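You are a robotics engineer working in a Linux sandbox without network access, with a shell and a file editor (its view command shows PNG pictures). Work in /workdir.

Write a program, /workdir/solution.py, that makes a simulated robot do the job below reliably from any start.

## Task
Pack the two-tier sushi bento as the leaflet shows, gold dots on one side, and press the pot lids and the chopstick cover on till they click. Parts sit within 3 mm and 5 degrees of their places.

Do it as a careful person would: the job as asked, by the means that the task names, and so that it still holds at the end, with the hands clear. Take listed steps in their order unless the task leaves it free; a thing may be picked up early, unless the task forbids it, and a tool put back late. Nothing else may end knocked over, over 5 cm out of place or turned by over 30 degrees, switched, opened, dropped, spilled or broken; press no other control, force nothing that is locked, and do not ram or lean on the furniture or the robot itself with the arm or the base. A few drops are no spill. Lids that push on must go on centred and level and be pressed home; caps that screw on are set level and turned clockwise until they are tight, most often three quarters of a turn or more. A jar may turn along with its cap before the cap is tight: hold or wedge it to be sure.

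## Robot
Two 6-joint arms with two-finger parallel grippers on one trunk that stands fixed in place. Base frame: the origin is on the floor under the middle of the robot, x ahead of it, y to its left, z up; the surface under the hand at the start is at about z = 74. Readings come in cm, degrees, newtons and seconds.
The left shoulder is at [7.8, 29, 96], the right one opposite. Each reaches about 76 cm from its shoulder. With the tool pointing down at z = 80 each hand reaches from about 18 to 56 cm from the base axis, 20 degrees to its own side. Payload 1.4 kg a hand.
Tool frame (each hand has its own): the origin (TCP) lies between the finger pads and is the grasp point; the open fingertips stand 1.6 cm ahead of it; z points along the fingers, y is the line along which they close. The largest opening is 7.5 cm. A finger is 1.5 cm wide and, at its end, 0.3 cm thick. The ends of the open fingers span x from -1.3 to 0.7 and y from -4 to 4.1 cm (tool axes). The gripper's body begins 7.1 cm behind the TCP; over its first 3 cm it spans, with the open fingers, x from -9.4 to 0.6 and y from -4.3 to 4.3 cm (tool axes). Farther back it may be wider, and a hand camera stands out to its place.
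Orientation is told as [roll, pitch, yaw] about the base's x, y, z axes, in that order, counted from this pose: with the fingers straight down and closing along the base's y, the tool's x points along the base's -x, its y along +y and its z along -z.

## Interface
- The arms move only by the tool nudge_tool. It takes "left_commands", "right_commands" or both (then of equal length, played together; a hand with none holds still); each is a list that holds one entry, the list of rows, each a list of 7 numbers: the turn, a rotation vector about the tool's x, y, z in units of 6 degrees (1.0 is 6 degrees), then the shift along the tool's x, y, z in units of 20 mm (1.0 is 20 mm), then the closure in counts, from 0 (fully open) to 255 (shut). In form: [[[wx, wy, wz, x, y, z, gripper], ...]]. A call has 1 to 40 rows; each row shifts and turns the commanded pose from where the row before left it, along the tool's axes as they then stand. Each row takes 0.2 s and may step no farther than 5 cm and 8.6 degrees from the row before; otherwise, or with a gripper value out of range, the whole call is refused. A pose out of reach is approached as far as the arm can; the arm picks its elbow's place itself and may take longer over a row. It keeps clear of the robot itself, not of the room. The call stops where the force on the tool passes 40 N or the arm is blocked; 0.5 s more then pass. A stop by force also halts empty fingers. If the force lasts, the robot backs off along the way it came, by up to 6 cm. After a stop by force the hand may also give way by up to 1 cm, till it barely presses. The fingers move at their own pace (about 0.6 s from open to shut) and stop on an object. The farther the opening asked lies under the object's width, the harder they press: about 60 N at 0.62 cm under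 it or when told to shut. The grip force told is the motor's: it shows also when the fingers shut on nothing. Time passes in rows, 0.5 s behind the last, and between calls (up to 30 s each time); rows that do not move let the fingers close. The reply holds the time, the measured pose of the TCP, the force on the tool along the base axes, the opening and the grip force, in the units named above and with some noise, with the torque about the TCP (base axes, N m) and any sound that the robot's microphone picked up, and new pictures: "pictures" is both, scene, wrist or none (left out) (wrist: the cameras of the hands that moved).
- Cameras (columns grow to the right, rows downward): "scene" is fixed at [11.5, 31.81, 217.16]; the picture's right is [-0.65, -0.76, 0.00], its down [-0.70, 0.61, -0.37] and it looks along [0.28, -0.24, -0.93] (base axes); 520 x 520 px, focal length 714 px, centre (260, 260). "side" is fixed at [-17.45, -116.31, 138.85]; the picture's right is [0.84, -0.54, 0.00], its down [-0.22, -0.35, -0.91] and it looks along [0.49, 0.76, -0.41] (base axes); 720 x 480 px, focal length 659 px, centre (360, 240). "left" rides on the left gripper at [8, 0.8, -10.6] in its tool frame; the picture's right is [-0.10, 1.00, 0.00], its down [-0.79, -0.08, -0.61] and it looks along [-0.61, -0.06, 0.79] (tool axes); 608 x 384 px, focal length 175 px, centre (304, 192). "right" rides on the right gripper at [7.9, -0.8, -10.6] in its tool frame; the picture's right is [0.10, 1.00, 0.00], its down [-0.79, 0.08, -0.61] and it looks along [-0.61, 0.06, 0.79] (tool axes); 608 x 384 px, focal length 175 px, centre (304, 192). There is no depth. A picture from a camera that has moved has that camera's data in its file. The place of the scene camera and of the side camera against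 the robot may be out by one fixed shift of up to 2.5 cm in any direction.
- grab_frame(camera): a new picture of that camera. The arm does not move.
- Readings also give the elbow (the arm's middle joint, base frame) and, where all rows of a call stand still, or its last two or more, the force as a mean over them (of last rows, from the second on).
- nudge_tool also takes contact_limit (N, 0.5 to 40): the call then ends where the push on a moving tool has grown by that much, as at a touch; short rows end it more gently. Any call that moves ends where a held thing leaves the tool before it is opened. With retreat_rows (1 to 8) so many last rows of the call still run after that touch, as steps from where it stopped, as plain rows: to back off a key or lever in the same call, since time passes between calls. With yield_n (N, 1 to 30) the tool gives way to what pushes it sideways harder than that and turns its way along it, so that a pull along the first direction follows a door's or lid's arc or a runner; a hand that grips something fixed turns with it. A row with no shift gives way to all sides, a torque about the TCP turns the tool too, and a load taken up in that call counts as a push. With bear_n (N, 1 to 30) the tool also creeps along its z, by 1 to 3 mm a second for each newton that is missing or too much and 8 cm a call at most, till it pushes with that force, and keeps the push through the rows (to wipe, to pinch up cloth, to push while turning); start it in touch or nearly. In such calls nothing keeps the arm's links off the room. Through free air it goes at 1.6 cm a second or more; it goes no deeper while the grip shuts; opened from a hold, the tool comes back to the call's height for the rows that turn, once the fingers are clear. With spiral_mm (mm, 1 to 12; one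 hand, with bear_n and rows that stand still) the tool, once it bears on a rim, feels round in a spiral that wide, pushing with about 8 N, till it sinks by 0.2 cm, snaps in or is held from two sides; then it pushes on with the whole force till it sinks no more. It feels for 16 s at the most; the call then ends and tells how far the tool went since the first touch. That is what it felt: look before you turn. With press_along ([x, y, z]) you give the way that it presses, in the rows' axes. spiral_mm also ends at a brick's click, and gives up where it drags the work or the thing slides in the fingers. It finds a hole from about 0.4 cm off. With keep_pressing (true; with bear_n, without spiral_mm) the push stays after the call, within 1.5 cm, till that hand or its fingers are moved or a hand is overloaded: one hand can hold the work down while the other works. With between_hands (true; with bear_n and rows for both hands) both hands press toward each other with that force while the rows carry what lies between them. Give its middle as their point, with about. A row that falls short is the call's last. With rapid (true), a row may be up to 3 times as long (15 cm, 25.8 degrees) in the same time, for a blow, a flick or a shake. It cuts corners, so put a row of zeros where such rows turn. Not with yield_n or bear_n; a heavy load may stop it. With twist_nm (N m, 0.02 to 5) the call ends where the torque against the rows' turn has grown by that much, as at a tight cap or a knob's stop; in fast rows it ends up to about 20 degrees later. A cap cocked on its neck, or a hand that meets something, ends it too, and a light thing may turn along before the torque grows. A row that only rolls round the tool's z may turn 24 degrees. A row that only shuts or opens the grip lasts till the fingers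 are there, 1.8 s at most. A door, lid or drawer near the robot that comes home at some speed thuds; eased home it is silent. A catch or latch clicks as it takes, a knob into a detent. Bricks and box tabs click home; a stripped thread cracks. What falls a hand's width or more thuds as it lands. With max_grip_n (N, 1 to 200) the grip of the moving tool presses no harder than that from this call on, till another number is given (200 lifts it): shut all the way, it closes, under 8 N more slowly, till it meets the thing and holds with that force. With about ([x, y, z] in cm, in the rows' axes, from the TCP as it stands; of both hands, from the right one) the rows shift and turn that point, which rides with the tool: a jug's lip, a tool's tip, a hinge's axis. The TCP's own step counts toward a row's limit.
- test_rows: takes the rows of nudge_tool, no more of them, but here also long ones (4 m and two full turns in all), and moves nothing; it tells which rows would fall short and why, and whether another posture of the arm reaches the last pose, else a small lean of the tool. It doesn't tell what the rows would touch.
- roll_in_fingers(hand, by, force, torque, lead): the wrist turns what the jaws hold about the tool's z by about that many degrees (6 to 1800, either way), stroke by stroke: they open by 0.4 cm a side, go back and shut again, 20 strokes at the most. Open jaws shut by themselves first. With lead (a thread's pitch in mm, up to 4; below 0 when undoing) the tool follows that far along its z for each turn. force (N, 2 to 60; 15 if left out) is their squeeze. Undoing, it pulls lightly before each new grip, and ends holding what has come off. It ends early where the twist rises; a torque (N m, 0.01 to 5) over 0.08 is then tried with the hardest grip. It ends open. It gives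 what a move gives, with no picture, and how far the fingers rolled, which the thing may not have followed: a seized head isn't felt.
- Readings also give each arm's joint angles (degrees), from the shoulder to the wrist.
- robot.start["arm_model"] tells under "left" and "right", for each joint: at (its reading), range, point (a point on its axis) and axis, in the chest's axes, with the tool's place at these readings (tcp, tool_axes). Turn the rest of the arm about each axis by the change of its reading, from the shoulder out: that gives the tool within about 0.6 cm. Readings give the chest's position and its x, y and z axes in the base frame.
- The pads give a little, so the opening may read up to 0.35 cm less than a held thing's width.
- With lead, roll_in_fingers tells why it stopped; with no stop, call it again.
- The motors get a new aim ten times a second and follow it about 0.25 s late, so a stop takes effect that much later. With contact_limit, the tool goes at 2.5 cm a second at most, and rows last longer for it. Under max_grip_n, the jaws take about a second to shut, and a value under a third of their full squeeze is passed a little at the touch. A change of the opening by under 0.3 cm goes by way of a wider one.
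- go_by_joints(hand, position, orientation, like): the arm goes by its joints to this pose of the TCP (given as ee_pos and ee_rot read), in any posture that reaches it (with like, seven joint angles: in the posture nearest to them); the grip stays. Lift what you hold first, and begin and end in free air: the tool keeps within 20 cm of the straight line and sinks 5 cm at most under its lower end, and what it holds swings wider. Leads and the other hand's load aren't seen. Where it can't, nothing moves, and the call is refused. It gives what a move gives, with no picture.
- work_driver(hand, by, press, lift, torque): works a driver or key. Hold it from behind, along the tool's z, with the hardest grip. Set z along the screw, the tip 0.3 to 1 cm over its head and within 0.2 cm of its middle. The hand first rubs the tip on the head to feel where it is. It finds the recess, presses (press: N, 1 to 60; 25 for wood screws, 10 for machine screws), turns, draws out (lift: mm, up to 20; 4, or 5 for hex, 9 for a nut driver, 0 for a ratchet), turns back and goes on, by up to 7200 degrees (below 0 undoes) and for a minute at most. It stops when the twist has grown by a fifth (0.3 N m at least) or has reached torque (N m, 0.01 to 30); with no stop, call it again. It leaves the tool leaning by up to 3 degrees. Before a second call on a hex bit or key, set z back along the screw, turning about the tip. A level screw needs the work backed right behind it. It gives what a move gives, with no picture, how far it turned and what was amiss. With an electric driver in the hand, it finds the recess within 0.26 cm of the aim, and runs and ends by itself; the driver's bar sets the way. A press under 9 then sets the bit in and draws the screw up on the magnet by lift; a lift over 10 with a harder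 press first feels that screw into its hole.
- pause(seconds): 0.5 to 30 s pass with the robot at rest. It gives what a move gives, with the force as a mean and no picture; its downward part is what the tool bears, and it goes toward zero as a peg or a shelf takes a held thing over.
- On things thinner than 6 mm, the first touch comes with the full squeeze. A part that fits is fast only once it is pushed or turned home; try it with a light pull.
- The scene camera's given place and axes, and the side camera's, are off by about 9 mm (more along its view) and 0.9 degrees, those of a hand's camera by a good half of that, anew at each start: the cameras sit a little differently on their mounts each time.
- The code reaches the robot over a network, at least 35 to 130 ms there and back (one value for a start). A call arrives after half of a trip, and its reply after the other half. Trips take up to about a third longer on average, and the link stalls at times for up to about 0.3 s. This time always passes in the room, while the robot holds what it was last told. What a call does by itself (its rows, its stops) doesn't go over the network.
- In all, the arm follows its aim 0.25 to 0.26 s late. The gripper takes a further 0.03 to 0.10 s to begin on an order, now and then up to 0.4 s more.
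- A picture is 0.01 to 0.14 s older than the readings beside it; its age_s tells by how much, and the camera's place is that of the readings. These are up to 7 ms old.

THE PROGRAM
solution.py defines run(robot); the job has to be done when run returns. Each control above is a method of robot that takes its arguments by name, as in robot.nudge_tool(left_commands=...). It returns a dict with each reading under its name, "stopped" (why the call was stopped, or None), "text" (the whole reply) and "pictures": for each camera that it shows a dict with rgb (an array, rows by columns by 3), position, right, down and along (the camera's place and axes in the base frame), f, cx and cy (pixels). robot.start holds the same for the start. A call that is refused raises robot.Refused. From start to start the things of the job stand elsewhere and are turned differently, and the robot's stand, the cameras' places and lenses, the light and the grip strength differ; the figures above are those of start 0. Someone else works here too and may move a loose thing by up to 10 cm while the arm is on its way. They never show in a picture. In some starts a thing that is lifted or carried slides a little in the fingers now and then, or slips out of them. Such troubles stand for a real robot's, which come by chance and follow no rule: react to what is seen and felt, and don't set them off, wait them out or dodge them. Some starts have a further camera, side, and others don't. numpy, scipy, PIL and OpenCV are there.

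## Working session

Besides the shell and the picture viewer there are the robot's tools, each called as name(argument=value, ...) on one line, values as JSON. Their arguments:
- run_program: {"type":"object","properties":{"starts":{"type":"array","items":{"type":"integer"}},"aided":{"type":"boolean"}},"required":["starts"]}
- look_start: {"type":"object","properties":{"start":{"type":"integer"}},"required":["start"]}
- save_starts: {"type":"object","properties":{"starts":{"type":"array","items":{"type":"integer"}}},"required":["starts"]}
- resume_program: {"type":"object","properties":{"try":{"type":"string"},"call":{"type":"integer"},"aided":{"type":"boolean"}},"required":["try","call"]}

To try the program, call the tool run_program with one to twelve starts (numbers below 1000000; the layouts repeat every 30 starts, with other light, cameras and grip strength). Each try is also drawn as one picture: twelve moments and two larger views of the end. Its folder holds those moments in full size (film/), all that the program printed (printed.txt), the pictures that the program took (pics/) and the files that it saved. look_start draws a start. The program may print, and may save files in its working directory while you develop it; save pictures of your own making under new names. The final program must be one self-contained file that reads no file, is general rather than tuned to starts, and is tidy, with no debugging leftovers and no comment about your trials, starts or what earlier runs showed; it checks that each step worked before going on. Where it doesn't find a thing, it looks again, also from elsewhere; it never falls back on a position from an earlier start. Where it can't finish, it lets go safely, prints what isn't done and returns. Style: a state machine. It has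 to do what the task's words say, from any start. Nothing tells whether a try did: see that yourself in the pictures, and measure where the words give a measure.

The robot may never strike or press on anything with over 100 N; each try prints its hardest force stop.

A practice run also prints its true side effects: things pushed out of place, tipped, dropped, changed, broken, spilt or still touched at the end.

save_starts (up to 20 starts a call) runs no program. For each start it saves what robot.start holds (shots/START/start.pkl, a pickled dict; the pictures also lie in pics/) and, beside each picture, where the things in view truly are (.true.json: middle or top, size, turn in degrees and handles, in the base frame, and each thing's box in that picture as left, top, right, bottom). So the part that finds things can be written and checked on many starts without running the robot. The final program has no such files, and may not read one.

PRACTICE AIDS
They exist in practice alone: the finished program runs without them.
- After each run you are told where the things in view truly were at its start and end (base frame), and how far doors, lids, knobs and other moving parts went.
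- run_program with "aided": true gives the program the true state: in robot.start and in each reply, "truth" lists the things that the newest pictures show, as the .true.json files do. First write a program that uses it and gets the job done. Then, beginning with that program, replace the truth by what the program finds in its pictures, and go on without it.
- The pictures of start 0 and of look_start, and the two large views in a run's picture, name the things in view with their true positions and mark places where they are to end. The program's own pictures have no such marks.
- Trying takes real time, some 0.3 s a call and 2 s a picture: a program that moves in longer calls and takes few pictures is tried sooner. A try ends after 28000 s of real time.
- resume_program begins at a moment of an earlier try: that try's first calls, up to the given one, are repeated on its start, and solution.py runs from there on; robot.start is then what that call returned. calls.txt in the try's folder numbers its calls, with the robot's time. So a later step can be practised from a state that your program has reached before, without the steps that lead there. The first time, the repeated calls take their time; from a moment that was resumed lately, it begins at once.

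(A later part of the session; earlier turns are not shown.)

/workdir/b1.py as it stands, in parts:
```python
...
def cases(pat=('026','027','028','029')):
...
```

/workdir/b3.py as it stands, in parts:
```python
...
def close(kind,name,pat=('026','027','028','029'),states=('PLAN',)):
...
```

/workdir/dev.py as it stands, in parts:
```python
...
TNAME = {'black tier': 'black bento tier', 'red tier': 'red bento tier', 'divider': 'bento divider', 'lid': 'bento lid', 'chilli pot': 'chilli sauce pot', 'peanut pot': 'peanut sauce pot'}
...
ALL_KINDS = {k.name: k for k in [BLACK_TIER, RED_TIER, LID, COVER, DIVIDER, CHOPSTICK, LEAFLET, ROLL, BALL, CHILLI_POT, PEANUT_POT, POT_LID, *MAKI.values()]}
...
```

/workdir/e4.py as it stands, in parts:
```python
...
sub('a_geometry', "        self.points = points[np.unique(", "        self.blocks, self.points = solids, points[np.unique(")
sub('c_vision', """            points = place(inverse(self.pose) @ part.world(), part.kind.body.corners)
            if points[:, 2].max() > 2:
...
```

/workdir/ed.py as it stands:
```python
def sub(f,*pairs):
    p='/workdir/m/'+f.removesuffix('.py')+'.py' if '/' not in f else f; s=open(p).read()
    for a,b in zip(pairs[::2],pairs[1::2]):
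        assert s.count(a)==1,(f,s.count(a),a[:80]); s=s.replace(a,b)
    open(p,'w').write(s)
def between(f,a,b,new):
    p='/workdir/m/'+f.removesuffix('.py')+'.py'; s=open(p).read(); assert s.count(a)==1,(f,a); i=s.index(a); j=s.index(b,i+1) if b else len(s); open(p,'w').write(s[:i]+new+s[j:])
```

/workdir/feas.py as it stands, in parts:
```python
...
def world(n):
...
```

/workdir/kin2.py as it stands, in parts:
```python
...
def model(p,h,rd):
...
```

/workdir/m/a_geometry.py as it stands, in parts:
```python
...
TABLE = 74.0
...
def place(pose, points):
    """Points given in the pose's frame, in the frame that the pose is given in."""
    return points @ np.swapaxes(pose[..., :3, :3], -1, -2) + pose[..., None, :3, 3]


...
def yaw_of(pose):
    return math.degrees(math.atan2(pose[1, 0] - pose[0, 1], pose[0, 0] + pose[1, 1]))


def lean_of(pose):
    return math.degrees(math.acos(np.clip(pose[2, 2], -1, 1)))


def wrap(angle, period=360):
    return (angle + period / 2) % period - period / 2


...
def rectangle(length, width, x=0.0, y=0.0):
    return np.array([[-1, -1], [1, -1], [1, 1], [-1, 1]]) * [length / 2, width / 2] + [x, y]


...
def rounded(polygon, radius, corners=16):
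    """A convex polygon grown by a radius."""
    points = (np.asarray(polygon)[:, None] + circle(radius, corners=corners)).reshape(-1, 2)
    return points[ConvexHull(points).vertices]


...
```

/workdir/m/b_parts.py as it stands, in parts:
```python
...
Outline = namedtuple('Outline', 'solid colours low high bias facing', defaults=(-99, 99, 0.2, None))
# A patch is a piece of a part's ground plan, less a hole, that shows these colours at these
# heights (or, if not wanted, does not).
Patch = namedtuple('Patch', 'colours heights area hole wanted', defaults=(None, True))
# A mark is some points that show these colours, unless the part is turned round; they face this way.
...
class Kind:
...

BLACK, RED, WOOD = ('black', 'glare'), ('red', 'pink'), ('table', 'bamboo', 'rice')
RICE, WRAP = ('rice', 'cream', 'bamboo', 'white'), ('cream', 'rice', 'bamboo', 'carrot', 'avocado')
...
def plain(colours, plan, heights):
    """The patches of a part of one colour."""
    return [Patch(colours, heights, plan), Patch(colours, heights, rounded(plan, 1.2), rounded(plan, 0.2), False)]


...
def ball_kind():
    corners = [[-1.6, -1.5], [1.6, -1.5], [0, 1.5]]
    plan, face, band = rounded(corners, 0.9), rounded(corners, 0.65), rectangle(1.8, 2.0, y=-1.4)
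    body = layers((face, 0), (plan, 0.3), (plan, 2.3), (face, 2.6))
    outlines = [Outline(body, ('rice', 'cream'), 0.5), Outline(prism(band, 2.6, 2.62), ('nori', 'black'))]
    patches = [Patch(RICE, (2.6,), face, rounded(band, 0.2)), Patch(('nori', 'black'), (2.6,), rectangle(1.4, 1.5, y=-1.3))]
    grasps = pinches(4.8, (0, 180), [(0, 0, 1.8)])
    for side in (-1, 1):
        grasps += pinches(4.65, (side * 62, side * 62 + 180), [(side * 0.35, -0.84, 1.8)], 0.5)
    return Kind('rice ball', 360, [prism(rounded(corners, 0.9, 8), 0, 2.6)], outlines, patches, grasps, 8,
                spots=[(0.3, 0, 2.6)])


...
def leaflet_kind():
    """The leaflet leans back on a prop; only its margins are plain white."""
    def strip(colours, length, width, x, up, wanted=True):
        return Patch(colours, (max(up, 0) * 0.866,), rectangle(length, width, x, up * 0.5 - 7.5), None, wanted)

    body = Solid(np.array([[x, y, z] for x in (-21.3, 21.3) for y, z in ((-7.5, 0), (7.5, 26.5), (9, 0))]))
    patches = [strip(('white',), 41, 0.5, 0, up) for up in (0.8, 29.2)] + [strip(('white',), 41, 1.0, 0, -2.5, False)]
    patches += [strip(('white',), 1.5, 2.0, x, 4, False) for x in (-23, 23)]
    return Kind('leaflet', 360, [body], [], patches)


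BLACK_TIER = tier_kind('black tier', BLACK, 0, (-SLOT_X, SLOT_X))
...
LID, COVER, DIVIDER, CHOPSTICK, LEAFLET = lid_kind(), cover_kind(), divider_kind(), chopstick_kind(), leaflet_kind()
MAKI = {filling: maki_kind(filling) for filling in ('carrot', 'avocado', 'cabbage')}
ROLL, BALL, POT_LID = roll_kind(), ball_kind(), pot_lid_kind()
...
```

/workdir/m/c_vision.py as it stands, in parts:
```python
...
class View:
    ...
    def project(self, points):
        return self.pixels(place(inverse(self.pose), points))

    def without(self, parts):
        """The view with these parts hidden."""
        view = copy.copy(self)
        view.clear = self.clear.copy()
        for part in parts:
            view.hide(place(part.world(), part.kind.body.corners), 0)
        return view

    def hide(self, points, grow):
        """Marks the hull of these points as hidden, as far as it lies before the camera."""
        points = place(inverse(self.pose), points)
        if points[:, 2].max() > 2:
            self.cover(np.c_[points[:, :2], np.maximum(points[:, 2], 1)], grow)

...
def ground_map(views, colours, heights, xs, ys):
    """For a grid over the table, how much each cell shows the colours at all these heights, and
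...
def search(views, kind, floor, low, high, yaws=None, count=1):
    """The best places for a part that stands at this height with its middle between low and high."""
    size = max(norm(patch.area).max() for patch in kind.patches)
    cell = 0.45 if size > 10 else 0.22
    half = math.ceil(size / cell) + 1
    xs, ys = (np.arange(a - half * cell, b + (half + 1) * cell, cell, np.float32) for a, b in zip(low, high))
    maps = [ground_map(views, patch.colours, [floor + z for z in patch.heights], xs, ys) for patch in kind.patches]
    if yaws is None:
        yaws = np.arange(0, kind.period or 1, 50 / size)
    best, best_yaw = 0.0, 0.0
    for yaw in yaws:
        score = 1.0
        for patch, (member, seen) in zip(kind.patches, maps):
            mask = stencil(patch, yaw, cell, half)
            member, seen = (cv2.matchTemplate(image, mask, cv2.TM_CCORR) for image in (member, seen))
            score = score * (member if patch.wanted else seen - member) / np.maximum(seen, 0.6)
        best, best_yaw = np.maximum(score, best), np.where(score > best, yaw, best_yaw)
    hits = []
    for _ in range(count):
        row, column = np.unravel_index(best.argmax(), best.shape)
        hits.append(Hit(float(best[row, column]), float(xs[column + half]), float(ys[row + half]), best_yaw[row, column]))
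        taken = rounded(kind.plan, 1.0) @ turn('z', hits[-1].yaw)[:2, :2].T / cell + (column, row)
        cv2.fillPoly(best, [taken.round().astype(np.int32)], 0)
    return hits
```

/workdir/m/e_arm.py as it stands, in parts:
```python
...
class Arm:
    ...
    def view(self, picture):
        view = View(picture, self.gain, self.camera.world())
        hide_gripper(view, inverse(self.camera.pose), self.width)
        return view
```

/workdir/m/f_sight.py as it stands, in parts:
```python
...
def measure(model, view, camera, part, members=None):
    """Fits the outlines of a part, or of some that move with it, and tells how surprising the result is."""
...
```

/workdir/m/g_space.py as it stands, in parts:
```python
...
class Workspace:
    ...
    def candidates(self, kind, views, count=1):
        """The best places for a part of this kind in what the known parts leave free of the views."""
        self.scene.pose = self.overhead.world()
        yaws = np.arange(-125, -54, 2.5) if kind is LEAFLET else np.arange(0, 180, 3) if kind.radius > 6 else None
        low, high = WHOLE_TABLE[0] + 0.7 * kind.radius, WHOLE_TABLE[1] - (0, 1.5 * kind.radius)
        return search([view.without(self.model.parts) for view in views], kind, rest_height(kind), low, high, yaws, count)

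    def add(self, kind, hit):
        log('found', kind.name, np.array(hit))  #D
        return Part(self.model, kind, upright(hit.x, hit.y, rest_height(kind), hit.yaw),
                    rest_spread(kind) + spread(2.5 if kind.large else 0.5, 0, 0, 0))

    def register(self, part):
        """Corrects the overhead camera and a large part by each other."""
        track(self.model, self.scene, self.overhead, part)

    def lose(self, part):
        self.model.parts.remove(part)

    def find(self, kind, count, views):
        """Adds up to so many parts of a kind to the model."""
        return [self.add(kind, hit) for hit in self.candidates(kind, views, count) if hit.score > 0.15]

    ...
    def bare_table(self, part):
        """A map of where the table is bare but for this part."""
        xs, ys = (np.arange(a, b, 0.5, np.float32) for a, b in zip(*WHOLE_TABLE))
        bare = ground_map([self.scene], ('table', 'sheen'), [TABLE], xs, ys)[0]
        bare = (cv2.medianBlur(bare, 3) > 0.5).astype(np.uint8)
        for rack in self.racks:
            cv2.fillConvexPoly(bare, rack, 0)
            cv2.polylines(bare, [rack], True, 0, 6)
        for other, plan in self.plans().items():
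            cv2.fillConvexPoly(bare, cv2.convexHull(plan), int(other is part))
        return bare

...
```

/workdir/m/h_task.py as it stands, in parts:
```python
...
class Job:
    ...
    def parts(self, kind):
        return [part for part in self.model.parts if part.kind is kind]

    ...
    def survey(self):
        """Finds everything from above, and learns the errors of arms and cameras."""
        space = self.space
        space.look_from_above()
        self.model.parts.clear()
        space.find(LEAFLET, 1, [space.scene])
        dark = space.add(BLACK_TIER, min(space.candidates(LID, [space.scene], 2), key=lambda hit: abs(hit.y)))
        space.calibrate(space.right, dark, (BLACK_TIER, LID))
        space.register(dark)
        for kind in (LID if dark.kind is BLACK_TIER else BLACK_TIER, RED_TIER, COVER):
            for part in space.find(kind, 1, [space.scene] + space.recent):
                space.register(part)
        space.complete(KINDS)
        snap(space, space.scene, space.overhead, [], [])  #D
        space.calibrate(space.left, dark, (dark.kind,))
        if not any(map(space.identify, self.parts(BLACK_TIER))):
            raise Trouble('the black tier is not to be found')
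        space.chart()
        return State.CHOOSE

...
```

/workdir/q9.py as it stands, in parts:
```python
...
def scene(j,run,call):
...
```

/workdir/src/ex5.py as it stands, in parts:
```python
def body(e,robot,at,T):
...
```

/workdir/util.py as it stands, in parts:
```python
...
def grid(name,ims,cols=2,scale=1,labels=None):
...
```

```bash
cd /workdir && cat > /tmp/e.py <<'E'
from ed import *
sub('b_parts',
"""# A patch is a piece of a part's ground plan, less a hole, that shows these colours at these
# heights (or, if not wanted, does not).
Patch = namedtuple('Patch', 'colours heights area hole wanted', defaults=(None, True))""",
"""# A patch is a piece of a part's ground plan, less a hole, that shows these colours at these heights.
# With a weight under 1 it need not be in sight; with one under 0 it does not show them.
Patch = namedtuple('Patch', 'colours heights area hole weight', defaults=(None, 1))""",
"rounded(plan, 0.2), False)]","rounded(plan, 0.2), -1)]",
"""    patches = [Patch(RICE, (2.6,), face, rounded(band, 0.2)), Patch(('nori', 'black'), (2.6,), rectangle(1.4, 1.5, y=-1.3))]
""","""    patches = [Patch(('rice', 'cream', 'bamboo'), (2.6,), face, rounded(band, 0.2)),
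               Patch(('nori', 'black', 'glare'), (2.6,), rectangle(1.4, 1.5, y=-1.3))]
""",
"""    def strip(colours, length, width, x, up, wanted=True):
        return Patch(colours, (max(up, 0) * 0.866,), rectangle(length, width, x, up * 0.5 - 7.5), None, wanted)
""","""    def strip(length, width, x, up, weight):
        return Patch(('white',), (max(up, 0) * 0.866,), rectangle(length, width, x, up * 0.5 - 7.5), None, weight)
""",
"""    patches = [strip(('white',), 41, 0.5, 0, up) for up in (0.8, 29.2)] + [strip(('white',), 41, 1.0, 0, -2.5, False)]
    patches += [strip(('white',), 1.5, 2.0, x, 4, False) for x in (-23, 23)]
""","""    patches = [strip(41, 0.5, 0, 0.8, 1), strip(41, 0.5, 0, 29.2, 0.5), strip(41, 1.0, 0, -2.5, -1)]
    patches += [strip(1.5, 2.0, x, 4, -1) for x in (-23, 23)]
""")
sub('c_vision',"""            score = score * (member if patch.wanted else seen - member) / np.maximum(seen, 0.6)
""","""            agreement = (member if patch.weight > 0 else seen - member) / np.maximum(seen, 0.6)
            score = score * (1 - abs(patch.weight) * (1 - agreement))
""",
"""            view.hide(place(part.world(), part.kind.body.corners), 0)""","""            view.hide(place(part.world(), part.kind.body.corners), 4 if part.kind is LEAFLET else 0)""")
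E
PYTHONPATH=. python /tmp/e.py; cat > b2.py <<'E'
from b1 import *
ims=[];labs=[]; seen=set()
for run,j,T in cases(('029','028')):
    if run[4:] in seen: continue
    seen.add(run[4:]); sp=j.space
    for p in j.parts(BALL)+j.parts(LEAFLET): sp.lose(p)
    h=sp.candidates(LEAFLET,[sp.scene],2); sp.find(LEAFLET,1,[sp.scene])
    hits=sp.candidates(BALL,[sp.scene],2)
    v=sp.scene.without(sp.model.parts)
    im=(255*(np.clip(sp.scene.rgb,0,255)/255)**.8*(0.6+0.4*v.clear[...,None])).astype(np.uint8).copy()
    print(run,np.array(h[0]),round(h[1].score,2),[round(x.score,2) for x in hits])
    ims.append(im); labs.append(run)
grid('a',ims,6,.55,labs)
E
export OMP_NUM_THREADS=1; python b2.py
```

```text
028_start0 [  0.91  80.79 -23.91 -95.  ] 0.45 [0.65, 0.08]
028_start1 [  0.84  78.99 -16.26 -90.  ] 0.38 [0.7, 0.14]
028_start11 [  0.3   73.14  -9.51 -85.  ] 0.23 [0.71, 0.15]
028_start13 [  0.87  80.34 -30.66 -82.5 ] 0.36 [0.61, 0.09]
028_start15 [   0.87   77.19  -23.91 -100.  ] 0.39 [0.69, 0.14]
028_start16 [  0.86  85.74 -17.61 -95.  ] 0.36 [0.58, 0.11]
028_start17 [  0.84  78.99 -27.51 -95.  ] 0.41 [0.44, 0.04]
028_start18 [   0.89   82.14  -19.41 -100.  ] 0.4 [0.61, 0.06]
028_start2 [  0.91  83.49 -31.56 -87.5 ] 0.35 [0.65, 0.13]
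028_start4 [  0.9   78.54 -26.61 -92.5 ] 0.38 [0.67, 0.09]
028_start6 [  0.84  74.49 -14.91 -87.5 ] 0.49 [0.51, 0.04]
028_start9 [  0.79  76.29 -36.96 -87.5 ] 0.65 [0.26, 0.07]
029_start12 [  0.42  69.09 -19.41 -92.5 ] 0.38 [0.1, 0.09]
029_start21 [  0.85  75.84 -25.71 -85.  ] 0.49 [0.55, 0.08]
029_start25 [  0.44  78.09 -22.11 -85.  ] 0.29 [0.62, 0.06]
029_start27 [  0.48  69.99 -14.91 -80.  ] 0.26 [0.27, 0.12]
029_start29 [  0.87  79.89 -15.81 -85.  ] 0.36 [0.56, 0.08]
```

View /workdir/v/a.png

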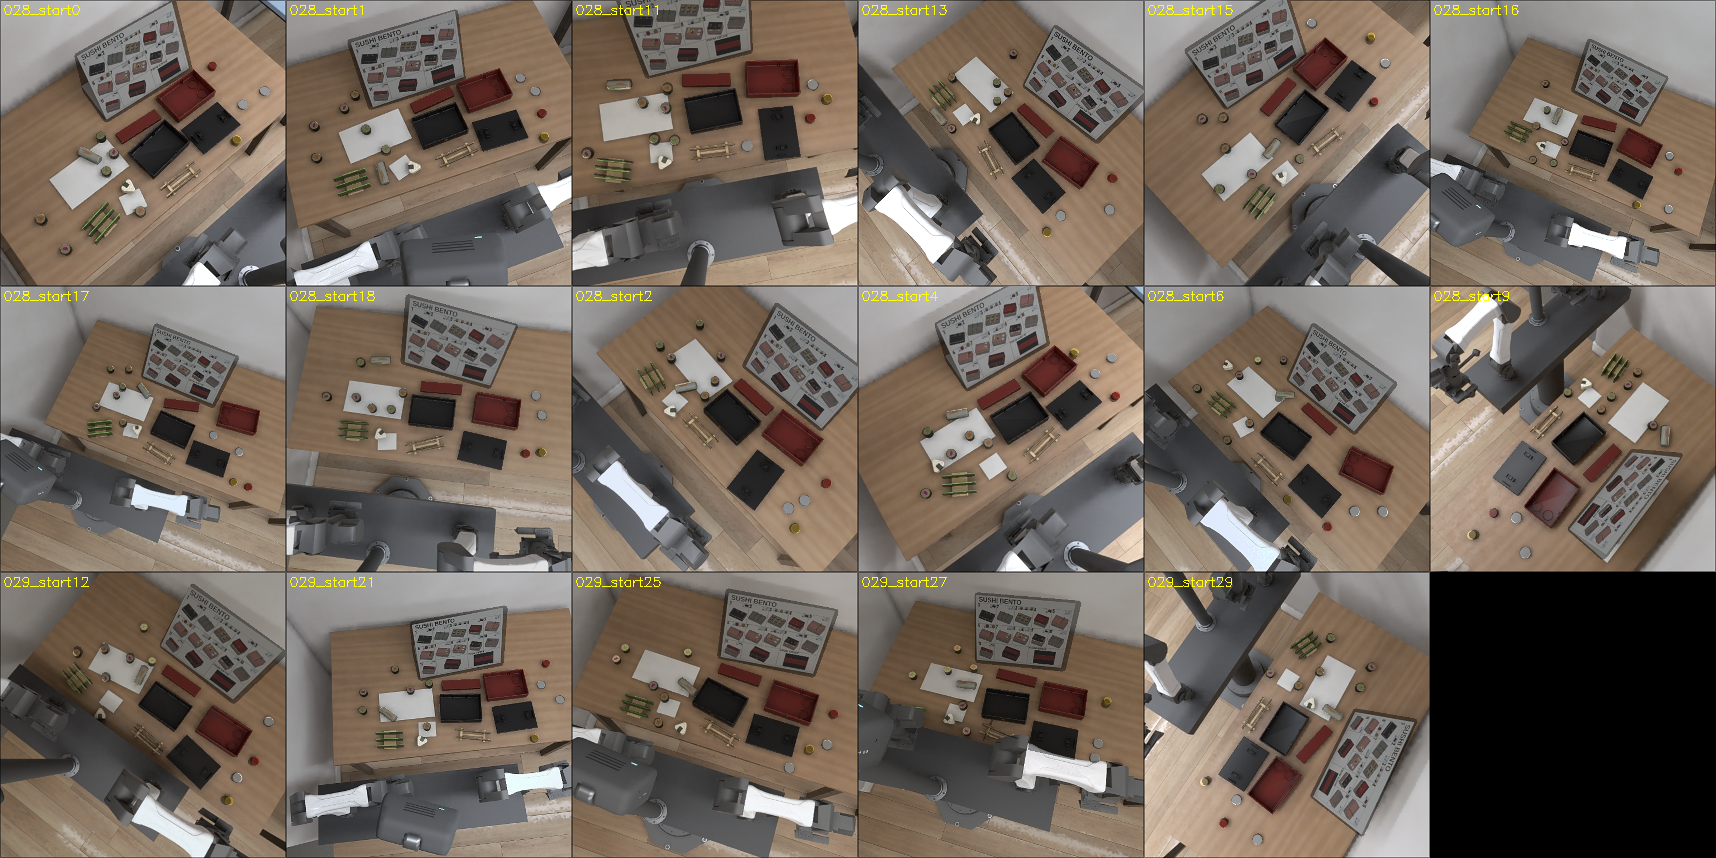

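```bash
cd /workdir && cat > /tmp/e.py <<'E'
from ed import *
sub('b_parts',
"""# A patch is a piece of a part's ground plan, less a hole, that shows these colours at these heights.
# With a weight under 1 it need not be in sight; with one under 0 it does not show them.
Patch = namedtuple('Patch', 'colours heights area hole weight', defaults=(None, 1))""",
"""# A patch is a piece of a part's ground plan, less a hole, that shows these colours at these
# heights (or, if not wanted, does not). Out of sight, it counts as much as its credit.
Patch = namedtuple('Patch', 'colours heights area hole wanted credit', defaults=(None, True, 0.0))""",
"rounded(plan, 0.2), -1)]","rounded(plan, 0.2), False)]",
"""    def strip(length, width, x, up, weight):
        return Patch(('white',), (max(up, 0) * 0.866,), rectangle(length, width, x, up * 0.5 - 7.5), None, weight)
""","""    def strip(length, width, x, up, **options):
        return Patch(('white',), (max(up, 0) * 0.866,), rectangle(length, width, x, up * 0.5 - 7.5), **options)
""",
"""    patches = [strip(41, 0.5, 0, 0.8, 1), strip(41, 0.5, 0, 29.2, 0.5), strip(41, 1.0, 0, -2.5, -1)]
    patches += [strip(1.5, 2.0, x, 4, -1) for x in (-23, 23)]
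""","""    patches = [strip(41, 0.5, 0, 0.8), strip(41, 0.5, 0, 29.2, credit=0.6), strip(41, 1.0, 0, -2.5, wanted=False)]
    patches += [strip(1.5, 2.0, x, 4, wanted=False) for x in (-23, 23)]
""")
sub('c_vision',"""            agreement = (member if patch.weight > 0 else seen - member) / np.maximum(seen, 0.6)
            score = score * (1 - abs(patch.weight) * (1 - agreement))
""","""            agreement = (member if patch.wanted else seen - member) + patch.credit * np.maximum(0.6 - seen, 0)
            score = score * agreement / np.maximum(seen, 0.6)
""")
E
PYTHONPATH=. python /tmp/e.py; sed -i 's/round(h\[1\].score,2)/np.array(h[1])/; s/for p in j.parts(BALL)+j.parts(LEAFLET)/for p in list(sp.model.parts)/' b2.py; export OMP_NUM_THREADS=1; python b2.py
```

```text
028_start0 [  0.86  80.79 -23.91 -95.  ] [   0.34   90.24  -34.26 -117.5 ] [0.65, 0.2]
028_start1 [  0.76  78.99 -16.26 -90.  ] [   0.37   89.79  -24.81 -112.5 ] [0.7, 0.14]
028_start11 [  0.33  73.14  -9.51 -85.  ] [  0.28  88.89  -6.36 -82.5 ] [0.71, 0.15]
028_start13 [  0.78  80.34 -30.21 -82.5 ] [   0.35   90.24  -20.31 -110.  ] [0.61, 0.12]
028_start15 [   0.82   77.19  -23.91 -100.  ] [  0.33  80.79  -0.06 -97.5 ] [0.69, 0.14]
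028_start16 [  0.78  85.74 -17.61 -95.  ] [  0.32  87.99   6.24 -92.5 ] [0.58, 0.11]
028_start17 [  0.77  78.99 -27.51 -95.  ] [   0.4    89.34  -32.46 -115.  ] [0.44, 0.06]
028_start18 [   0.83   82.14  -19.41 -100.  ] [   0.35   85.74  -42.81 -102.5 ] [0.61, 0.09]
028_start2 [  0.85  83.49 -31.56 -87.5 ] [  0.31  87.99  -6.81 -80.  ] [0.65, 0.13]
028_start4 [  0.85  78.54 -26.61 -92.5 ] [  0.34  79.89  -1.86 -92.5 ] [0.67, 0.16]
028_start6 [  0.79  74.49 -14.91 -87.5 ] [  0.48  89.34  -7.26 -82.5 ] [0.51, 0.11]
028_start9 [  0.74  76.29 -36.96 -87.5 ] [  0.34  58.29  -2.31 -87.5 ] [0.26, 0.24]
029_start12 [  0.33  69.54 -18.06 -92.5 ] [  0.26  84.84 -15.36 -90.  ] [0.09, 0.09]
029_start21 [  0.76  75.84 -25.71 -85.  ] [  0.49  90.24 -23.46 -80.  ] [0.55, 0.19]
029_start25 [  0.33  78.09 -22.11 -85.  ] [   0.23   90.24  -25.26 -105.  ] [0.62, 0.16]
029_start27 [  0.36  70.44 -13.56 -82.5 ] [  0.3   88.44  -8.16 -77.5 ] [0.27, 0.14]
029_start29 [  0.82  79.89 -15.81 -85.  ] [  0.37  90.24  -1.86 -80.  ] [0.56, 0.18]
```

```bash
cd /workdir && cat > b5.py <<'E'
from b1 import *
seen=set(); P=LEAFLET.patches
for run,j,T in cases(('029','028')):
    if run[4:] in seen: continue
    seen.add(run[4:]); sp=j.space
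    for p in list(sp.model.parts): sp.lose(p)
    s=run
    for cols,extra in ((('white','cream'),0),(('white','cream'),1)):
        LEAFLET.patches=[p._replace(colours=cols) for p in P]
        if extra:
            LEAFLET.patches=[p if p.wanted else p._replace(colours=('table','sheen'),wanted=True,credit=0.6) if k==2 else p for k,p in enumerate(LEAFLET.patches)]
        h=sp.candidates(LEAFLET,[sp.scene],2); s+=' | %s %.2f'%(np.array(h[0]),h[1].score)
    print(s)
E
export OMP_NUM_THREADS=1; python b5.py
```

```text
028_start0 | [  0.87  80.79 -23.91 -95.  ] 0.34 | [  0.82  80.79 -23.91 -95.  ] 0.32
028_start1 | [  0.78  78.99 -16.71 -90.  ] 0.37 | [  0.74  78.99 -16.71 -87.5 ] 0.27
028_start11 | [  0.55  73.14  -9.51 -85.  ] 0.31 | [  0.55  73.14  -9.51 -85.  ] 0.22
028_start13 | [  0.8   80.34 -30.21 -82.5 ] 0.35 | [  0.79  80.34 -30.21 -82.5 ] 0.29
028_start15 | [   0.84   77.19  -23.91 -100.  ] 0.34 | [   0.76   77.19  -23.91 -100.  ] 0.33
028_start16 | [  0.8   85.74 -17.61 -95.  ] 0.33 | [  0.79  85.74 -17.61 -95.  ] 0.33
028_start17 | [  0.81  78.99 -27.51 -95.  ] 0.40 | [  0.81  78.99 -27.51 -95.  ] 0.30
028_start18 | [   0.86   82.14  -19.41 -100.  ] 0.37 | [   0.86   82.14  -19.41 -100.  ] 0.35
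028_start2 | [  0.87  83.49 -31.56 -87.5 ] 0.31 | [  0.86  83.49 -31.56 -87.5 ] 0.31
028_start4 | [  0.87  78.54 -26.61 -92.5 ] 0.35 | [  0.87  78.54 -26.61 -92.5 ] 0.35
028_start6 | [  0.82  74.49 -14.91 -87.5 ] 0.47 | [  0.81  74.49 -14.91 -87.5 ] 0.32
028_start9 | [  0.77  76.29 -37.41 -87.5 ] 0.36 | [  0.77  76.29 -37.41 -87.5 ] 0.30
029_start12 | [  0.67  69.54 -18.06 -92.5 ] 0.38 | [  0.66  69.54 -18.06 -92.5 ] 0.38
029_start21 | [  0.78  75.84 -25.71 -85.  ] 0.47 | [  0.78  75.84 -25.71 -85.  ] 0.30
029_start25 | [  0.7   78.09 -22.11 -85.  ] 0.33 | [  0.7   78.09 -22.11 -85.  ] 0.22
029_start27 | [  0.63  69.99 -14.46 -80.  ] 0.33 | [  0.63  69.99 -14.46 -80.  ] 0.23
029_start29 | [  0.85  79.89 -15.81 -85.  ] 0.37 | [  0.85  79.89 -15.81 -85.  ] 0.28
```

```bash
cd /workdir && cat > /tmp/e.py <<'E'
from ed import *
sub('b_parts',
"""    def strip(length, width, x, up, **options):
        return Patch(('white',), (max(up, 0) * 0.866,), rectangle(length, width, x, up * 0.5 - 7.5), **options)
""","""    def strip(length, width, x, up, colours=('white', 'cream'), **options):
        return Patch(colours, (max(up, 0) * 0.866,), rectangle(length, width, x, up * 0.5 - 7.5), **options)
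""",
"""strip(41, 1.0, 0, -2.5, wanted=False)]""","""strip(41, 1.0, 0, -2.5, BARE, credit=0.6)]""",
"""BLACK, RED, WOOD = ('black', 'glare'), ('red', 'pink'), ('table', 'bamboo', 'rice')""",
"""BLACK, RED, WOOD, BARE = ('black', 'glare'), ('red', 'pink'), ('table', 'bamboo', 'rice'), ('table', 'sheen')""")
sub('g_space',"ground_map([self.scene], ('table', 'sheen'), [TABLE]","ground_map([self.scene], BARE, [TABLE]")
sub('h_task',"""        space.register(dark)
        for kind in (LID if""","""        space.register(dark)
        self.model.parts[:] = [dark]
        space.find(LEAFLET, 1, [space.scene])
        for kind in (LID if""")
E
PYTHONPATH=. python /tmp/e.py; cat > b6.py <<'E'
from b3 import *
from collections import defaultdict
R=defaultdict(list)
for kind in ALL_KINDS.values():
    if kind is LEAFLET or kind is BLACK_TIER: continue
    for run,call,j,arm,pic,t in close(kind,TNAME.get(kind.name,kind.name),('029',)):
        if j.part.kind is not kind: continue
        v=arm.view(pic); P=j.part.world(); c=P[:2,3]
        s=search([v],kind,P[2,3],c-.5,c+.5,[yaw_of(P)])[0].score
        fit,_=measure(j.model,v,arm.camera,j.part)
        R[kind.name].append((round(s,2),round(fit.share,2),fit.seen,run[9:],call))
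for k,v in R.items(): print(k,len(v),'median %.2f'%np.median([x[0] for x in v]),*sorted(v)[:7 if k!='rice ball' else 22])
E
export OMP_NUM_THREADS=1; time python b6.py
```

```text
red tier 11 median 0.84 (0.7, np.float32(0.98), 91, '25', 1177) (0.75, np.float32(0.9), 172, '9', 862) (0.81, np.float32(1.0), 127, '6', 876) (0.83, np.float32(0.98), 178, '0', 769) (0.84, np.float32(0.97), 118, '12', 991) (0.84, np.float32(0.98), 194, '18', 933) (0.85, np.float32(0.94), 188, '16', 868)
lid 12 median 0.91 (0.7, np.float32(0.81), 119, '9', 1642) (0.84, np.float32(0.91), 118, '9', 1664) (0.89, np.float32(0.97), 88, '11', 1678) (0.89, np.float32(0.99), 132, '12', 1619) (0.9, np.float32(0.91), 111, '0', 1445) (0.91, np.float32(0.89), 109, '0', 1602) (0.91, np.float32(0.99), 124, '17', 1662)
chopstick cover 14 median 0.87 (0.0, np.float32(1.0), 43, '6', 1559) (0.19, np.float32(1.0), 47, '0', 1793) (0.25, np.float32(1.0), 49, '0', 1753) (0.62, np.float32(1.0), 70, '11', 1852) (0.79, np.float32(0.98), 146, '9', 1805) (0.8, np.float32(0.81), 144, '9', 1856) (0.86, np.float32(0.92), 138, '0', 1849)
divider 39 median 0.72 (0.17, np.float32(0.88), 46, '12', 1128) (0.32, np.float32(0.8), 83, '11', 1176) (0.33, np.float32(0.52), 90, '17', 1064) (0.44, np.float32(0.43), 98, '9', 910) (0.45, np.float32(0.59), 94, '17', 49) (0.49, np.float32(0.6), 99, '9', 123) (0.57, np.float32(0.87), 98, '9', 49)
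chopstick 12 median 0.71 (0.49, np.float32(0.76), 102, '12', 1707) (0.63, np.float32(0.92), 121, '6', 1514) (0.64, np.float32(0.84), 120, '0', 1708) (0.68, np.float32(0.91), 95, '0', 1658) (0.69, np.float32(0.92), 112, '17', 1774) (0.7, np.float32(0.91), 112, '11', 1813) (0.72, np.float32(0.91), 113, '12', 1671)
rice paper roll 33 median 0.52 (0.38, np.float32(0.77), 64, '9', 1463) (0.38, np.float32(0.9), 82, '29', 1661) (0.43, np.float32(0.75), 75, '9', 1439) (0.44, np.float32(1.0), 82, '9', 1533) (0.45, np.float32(0.56), 76, '18', 1415) (0.45, np.float32(0.99), 92, '6', 1258) (0.47, np.float32(0.98), 86, '11', 1427)
rice ball 30 median 0.35 (0.0, np.float32(0.43), 22, '25', 1613) (0.0, np.float32(0.54), 22, '25', 1599) (0.0, np.float32(0.58), 28, '25', 1571) (0.01, np.float32(0.62), 22, '25', 1585) (0.02, np.float32(0.45), 17, '25', 1561) (0.3, np.float32(0.56), 77, '21', 2044) (0.31, np.float32(0.55), 77, '21', 1970) (0.32, np.float32(0.54), 70, '29', 1802) (0.33, np.float32(0.57), 77, '21', 2003) (0.33, np.float32(0.57), 78, '21', 1986) (0.33, np.float32(0.58), 69, '29', 1783) (0.33, np.float32(0.58), 76, '21', 1952) (0.35, np.float32(0.53), 74, '16', 1403) (0.35, np.float32(0.54), 69, '29', 1755) (0.35, np.float32(0.57), 69, '29', 1735) (0.35, np.float32(0.71), 62, '16', 1458) (0.36, np.float32(0.54), 74, '16', 1383) (0.36, np.float32(0.6), 63, '16', 1362) (0.36, np.float32(0.65), 78, '16', 1438) (0.37, np.float32(0.51), 70, '29', 1716) (0.38, np.float32(0.89), 41, '12', 1492) (0.49, np.float32(0.88), 93, '11', 1615)
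chilli pot 17 median 0.81 (0.75, np.float32(0.92), 45, '21', 1430) (0.75, np.float32(0.94), 53, '21', 1464) (0.75, np.float32(0.95), 60, '0', 906) (0.76, np.float32(0.9), 61, '21', 1503) (0.76, np.float32(0.94), 62, '9', 982) (0.76, np.float32(0.95), 66, '16', 973) (0.76, np.float32(0.97), 50, '9', 1008)
peanut pot 13 median 0.87 (0.57, np.float32(0.98), 64, '9', 1103) (0.86, np.float32(0.89), 62, '21', 1604) (0.86, np.float32(0.92), 66, '9', 1144) (0.87, np.float32(0.91), 47, '0', 998) (0.87, np.float32(0.94), 64, '12', 1238) (0.87, np.float32(0.96), 65, '11', 1282) (0.87, np.float32(0.97), 71, '18', 1123)
pot lid 33 median 0.96 (0.84, np.float32(0.92), 25, '18', 1193) (0.84, np.float32(0.96), 25, '18', 1163) (0.87, np.float32(0.91), 23, '9', 1317) (0.87, np.float32(0.94), 18, '9', 1276) (0.9, np.float32(0.95), 21, '29', 1533) (0.9, np.float32(1.0), 25, '16', 1104) (0.9, np.float32(1.0), 25, '18', 1280)
carrot maki 49 median 0.62 (0.17, np.float32(0.76), 66, '17', 386) (0.26, np.float32(1.0), 32, '6', 334) (0.38, np.float32(0.82), 57, '17', 324) (0.4, np.float32(0.83), 47, '17', 292) (0.41, np.float32(0.82), 66, '11', 211) (0.42, np.float32(0.76), 66, '21', 673) (0.45, np.float32(0.88), 66, '17', 185)
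avocado maki 44 median 0.53 (0.0, np.float32(0.68), 17, '25', 770) (0.02, np.float32(0.97), 61, '0', 450) (0.16, np.float32(0.83), 66, '17', 652) (0.2, np.float32(0.92), 69, '17', 548) (0.24, np.float32(0.66), 59, '25', 666) (0.25, np.float32(0.8), 66, '21', 774) (0.26, np.float32(0.66), 60, '25', 605)
cabbage maki 45 median 0.60 (0.0, np.float32(0.82), 62, '9', 638) (0.12, np.float32(0.78), 61, '16', 745) (0.4, np.float32(0.9), 66, '0', 556) (0.44, np.float32(0.68), 47, '6', 660) (0.49, np.float32(0.78), 61, '6', 771) (0.5, np.float32(0.74), 73, '29', 1115) (0.53, np.float32(0.77), 73, '16', 683)
real	0m36.678s
user	0m35.587s
sys	0m0.620s
```

```bash
cd /workdir && cat > b7.py <<'E'
from b3 import *
want={('0',450),('9',638),('25',770),('16',745),('17',386),('17',652)}
ims=[];labs=[]
for kind in MAKI.values():
    for run,call,j,arm,pic,t in close(kind,kind.name,('029',)):
        if (run[9:],call) in want and j.part.kind is kind:
            v=arm.view(pic); u=v.project(place(j.part.world(),np.array([[0,0,2.6]])))[0]
            im=(255*(np.clip(v.rgb,0,255)/255)**.8*(0.6+0.4*v.clear[...,None])).astype(np.uint8).copy()
            ims.append(cv2.getRectSubPix(im,(120,100),tuple(map(float,u)))); labs.append('%s %d %s lean %.0f'%(run,call,kind.name,lean_of(j.part.world())))
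grid('a',ims,3,3.5,labs)
E
export OMP_NUM_THREADS=1; python b7.py
```

```text
(no output)
```

View /workdir/v/a.png

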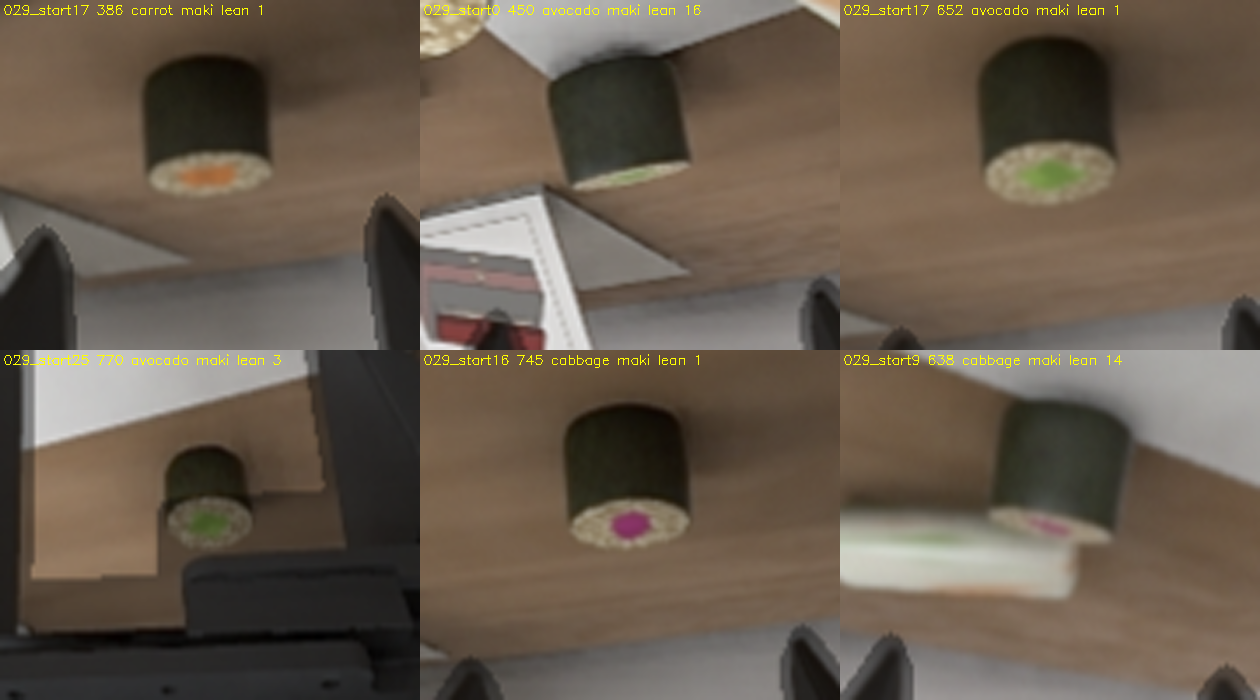

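```bash
cd /workdir && cat > b8.py <<'E'
from b3 import *
ims=[];labs=[]
for run,call,j,arm,pic,t in close(ROLL,'rice paper roll',('029',)):
    if j.part.kind is not ROLL: continue
    v=arm.view(pic); P=j.part.world(); u=v.project(place(P,np.array([[0,0,1.5]])))[0]
    d=place(P,np.array([[0,0,1.5]]))[0]-t['centre'] if t else np.zeros(3)
    print(run,call,t and t['centre'],d,t and round(wrap(yaw_of(P)-t['yaw'],180)),'lean %.0f'%lean_of(P),'axis %.0f'%np.degrees(np.arcsin(P[2,1])),t and t['tilt'])
    im=(255*(np.clip(v.rgb,0,255)/255)**.8).astype(np.uint8).copy()
    ims.append(cv2.getRectSubPix(im,(130,90),tuple(map(float,u)))); labs.append('%s %d'%(run[9:],call))
grid('a',ims,6,2,labs)
E
export OMP_NUM_THREADS=1; python b8.py
```

```text
029_start0 1131 [65.9, 12.6, 76.1] [ 0.38  0.12 -0.08] 0 lean 1 axis 1 0
029_start0 1170 [55.7, 37.5, 75.5] [0.35 0.04 0.11] 0 lean 2 axis -2 0
029_start11 1427 [61.4, 22.0, 75.5] [0.41 0.29 0.03] 0 lean 2 axis 1 0
029_start11 1450 [61.3, 22.0, 75.5] [0.48 0.29 0.02] 0 lean 1 axis -0 0
029_start11 1473 [61.3, 22.0, 75.5] [0.43 0.32 0.02] 0 lean 1 axis -0 0
029_start11 1510 [56.9, 22.8, 75.5] [0.23 0.2  0.02] -1 lean 1 axis -0 24
029_start12 1416 [44.7, 0.8, 76.1] [-0.11 -0.14 -0.08] 0 lean 4 axis 1 0
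029_start16 1256 [60.3, 4.9, 76.1] [ 0.33  0.22 -0.04] 1 lean 0 axis -0 0
029_start16 1303 [58.0, -35.5, 75.5] [ 0.55 -0.02  0.  ] 1 lean 4 axis -4 0
029_start17 1369 [63.0, -9.2, 75.9] [ 0.84 -0.9  -0.19] 6 lean 7 axis 3 31
029_start17 1419 [37.3, -70.5, 75.5] [-0.14 -0.9   0.16] 0 lean 5 axis -4 0
029_start17 1487 [47.6, -25.0, 80.1] [ 0.24 -0.64  0.09] 0 lean 0 axis -0 0
029_start17 1539 [52.6, -48.7, 75.5] [ 0.27 -0.9  -0.14] 2 lean 7 axis 7 0
029_start18 1369 [77.1, 13.1, 75.5] [-0.72  0.79  0.28] 8 lean 3 axis 2 0
029_start18 1415 [69.5, 14.8, 75.5] [ 0.72 -1.51  0.18] -3 lean 5 axis 2 0
029_start18 1457 [67.7, 15.5, 75.5] [-0.84 -0.16  0.57] 19 lean 19 axis 12 24
029_start18 1485 [67.3, 15.4, 75.5] [-0.33 -0.17  0.45] 21 lean 17 axis 12 0
029_start18 1514 [66.9, 15.5, 75.5] [-1.01  0.13  0.51] 18 lean 17 axis 11 0
029_start18 1540 [67.3, 15.3, 75.5] [-0.74  0.02  0.58] 15 lean 15 axis 10 0
029_start18 1566 [67.2, 15.4, 75.5] [-0.21 -0.17  0.58] 12 lean 14 axis 12 0
029_start18 1571 [67.2, 15.4, 75.5] [-0.2  -0.16  0.55] 11 lean 14 axis 12 0
029_start21 1854 [48.1, 12.3, 76.1] [-0.21 -0.07  0.06] 1 lean 4 axis -1 0
029_start21 1898 [53.0, -41.1, 75.5] [ 0.28 -0.15  0.13] -1 lean 6 axis -4 0
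029_start25 1496 [48.6, 7.0, 76.1] [ 0.46 -0.4  -0.19] 0 lean 2 axis 2 0
029_start29 1619 [61.9, -2.3, 76.1] [-0.1   0.18  0.13] 0 lean 7 axis 1 0
029_start29 1661 [43.4, -59.4, 75.5] [ 0.26 -0.15  0.13] 0 lean 4 axis -4 0
029_start6 1211 [57.6, 0.3, 75.9] [ 0.    0.43 -0.  ] -1 lean 7 axis 6 9
029_start6 1258 [32.5, -7.4, 75.5] [ 0.06 -0.17 -0.17] 1 lean 1 axis -1 0
029_start9 1400 [73.8, -1.5, 75.5] [ 0.38  0.42 -0.07] 1 lean 3 axis 0 0
029_start9 1439 [69.5, -1.8, 75.5] [ 1.57  0.2  -0.18] 1 lean 2 axis -0 0
029_start9 1463 [69.7, -1.7, 75.5] [4.27 1.79 0.51] -16 lean 10 axis -10 0
029_start9 1479 [69.7, -1.7, 75.5] [0.2  0.36 0.11] 1 lean 13 axis 1 0
029_start9 1533 [52.8, -45.7, 75.5] [ 0.22 -0.12 -0.08] 1 lean 4 axis 2 0
```

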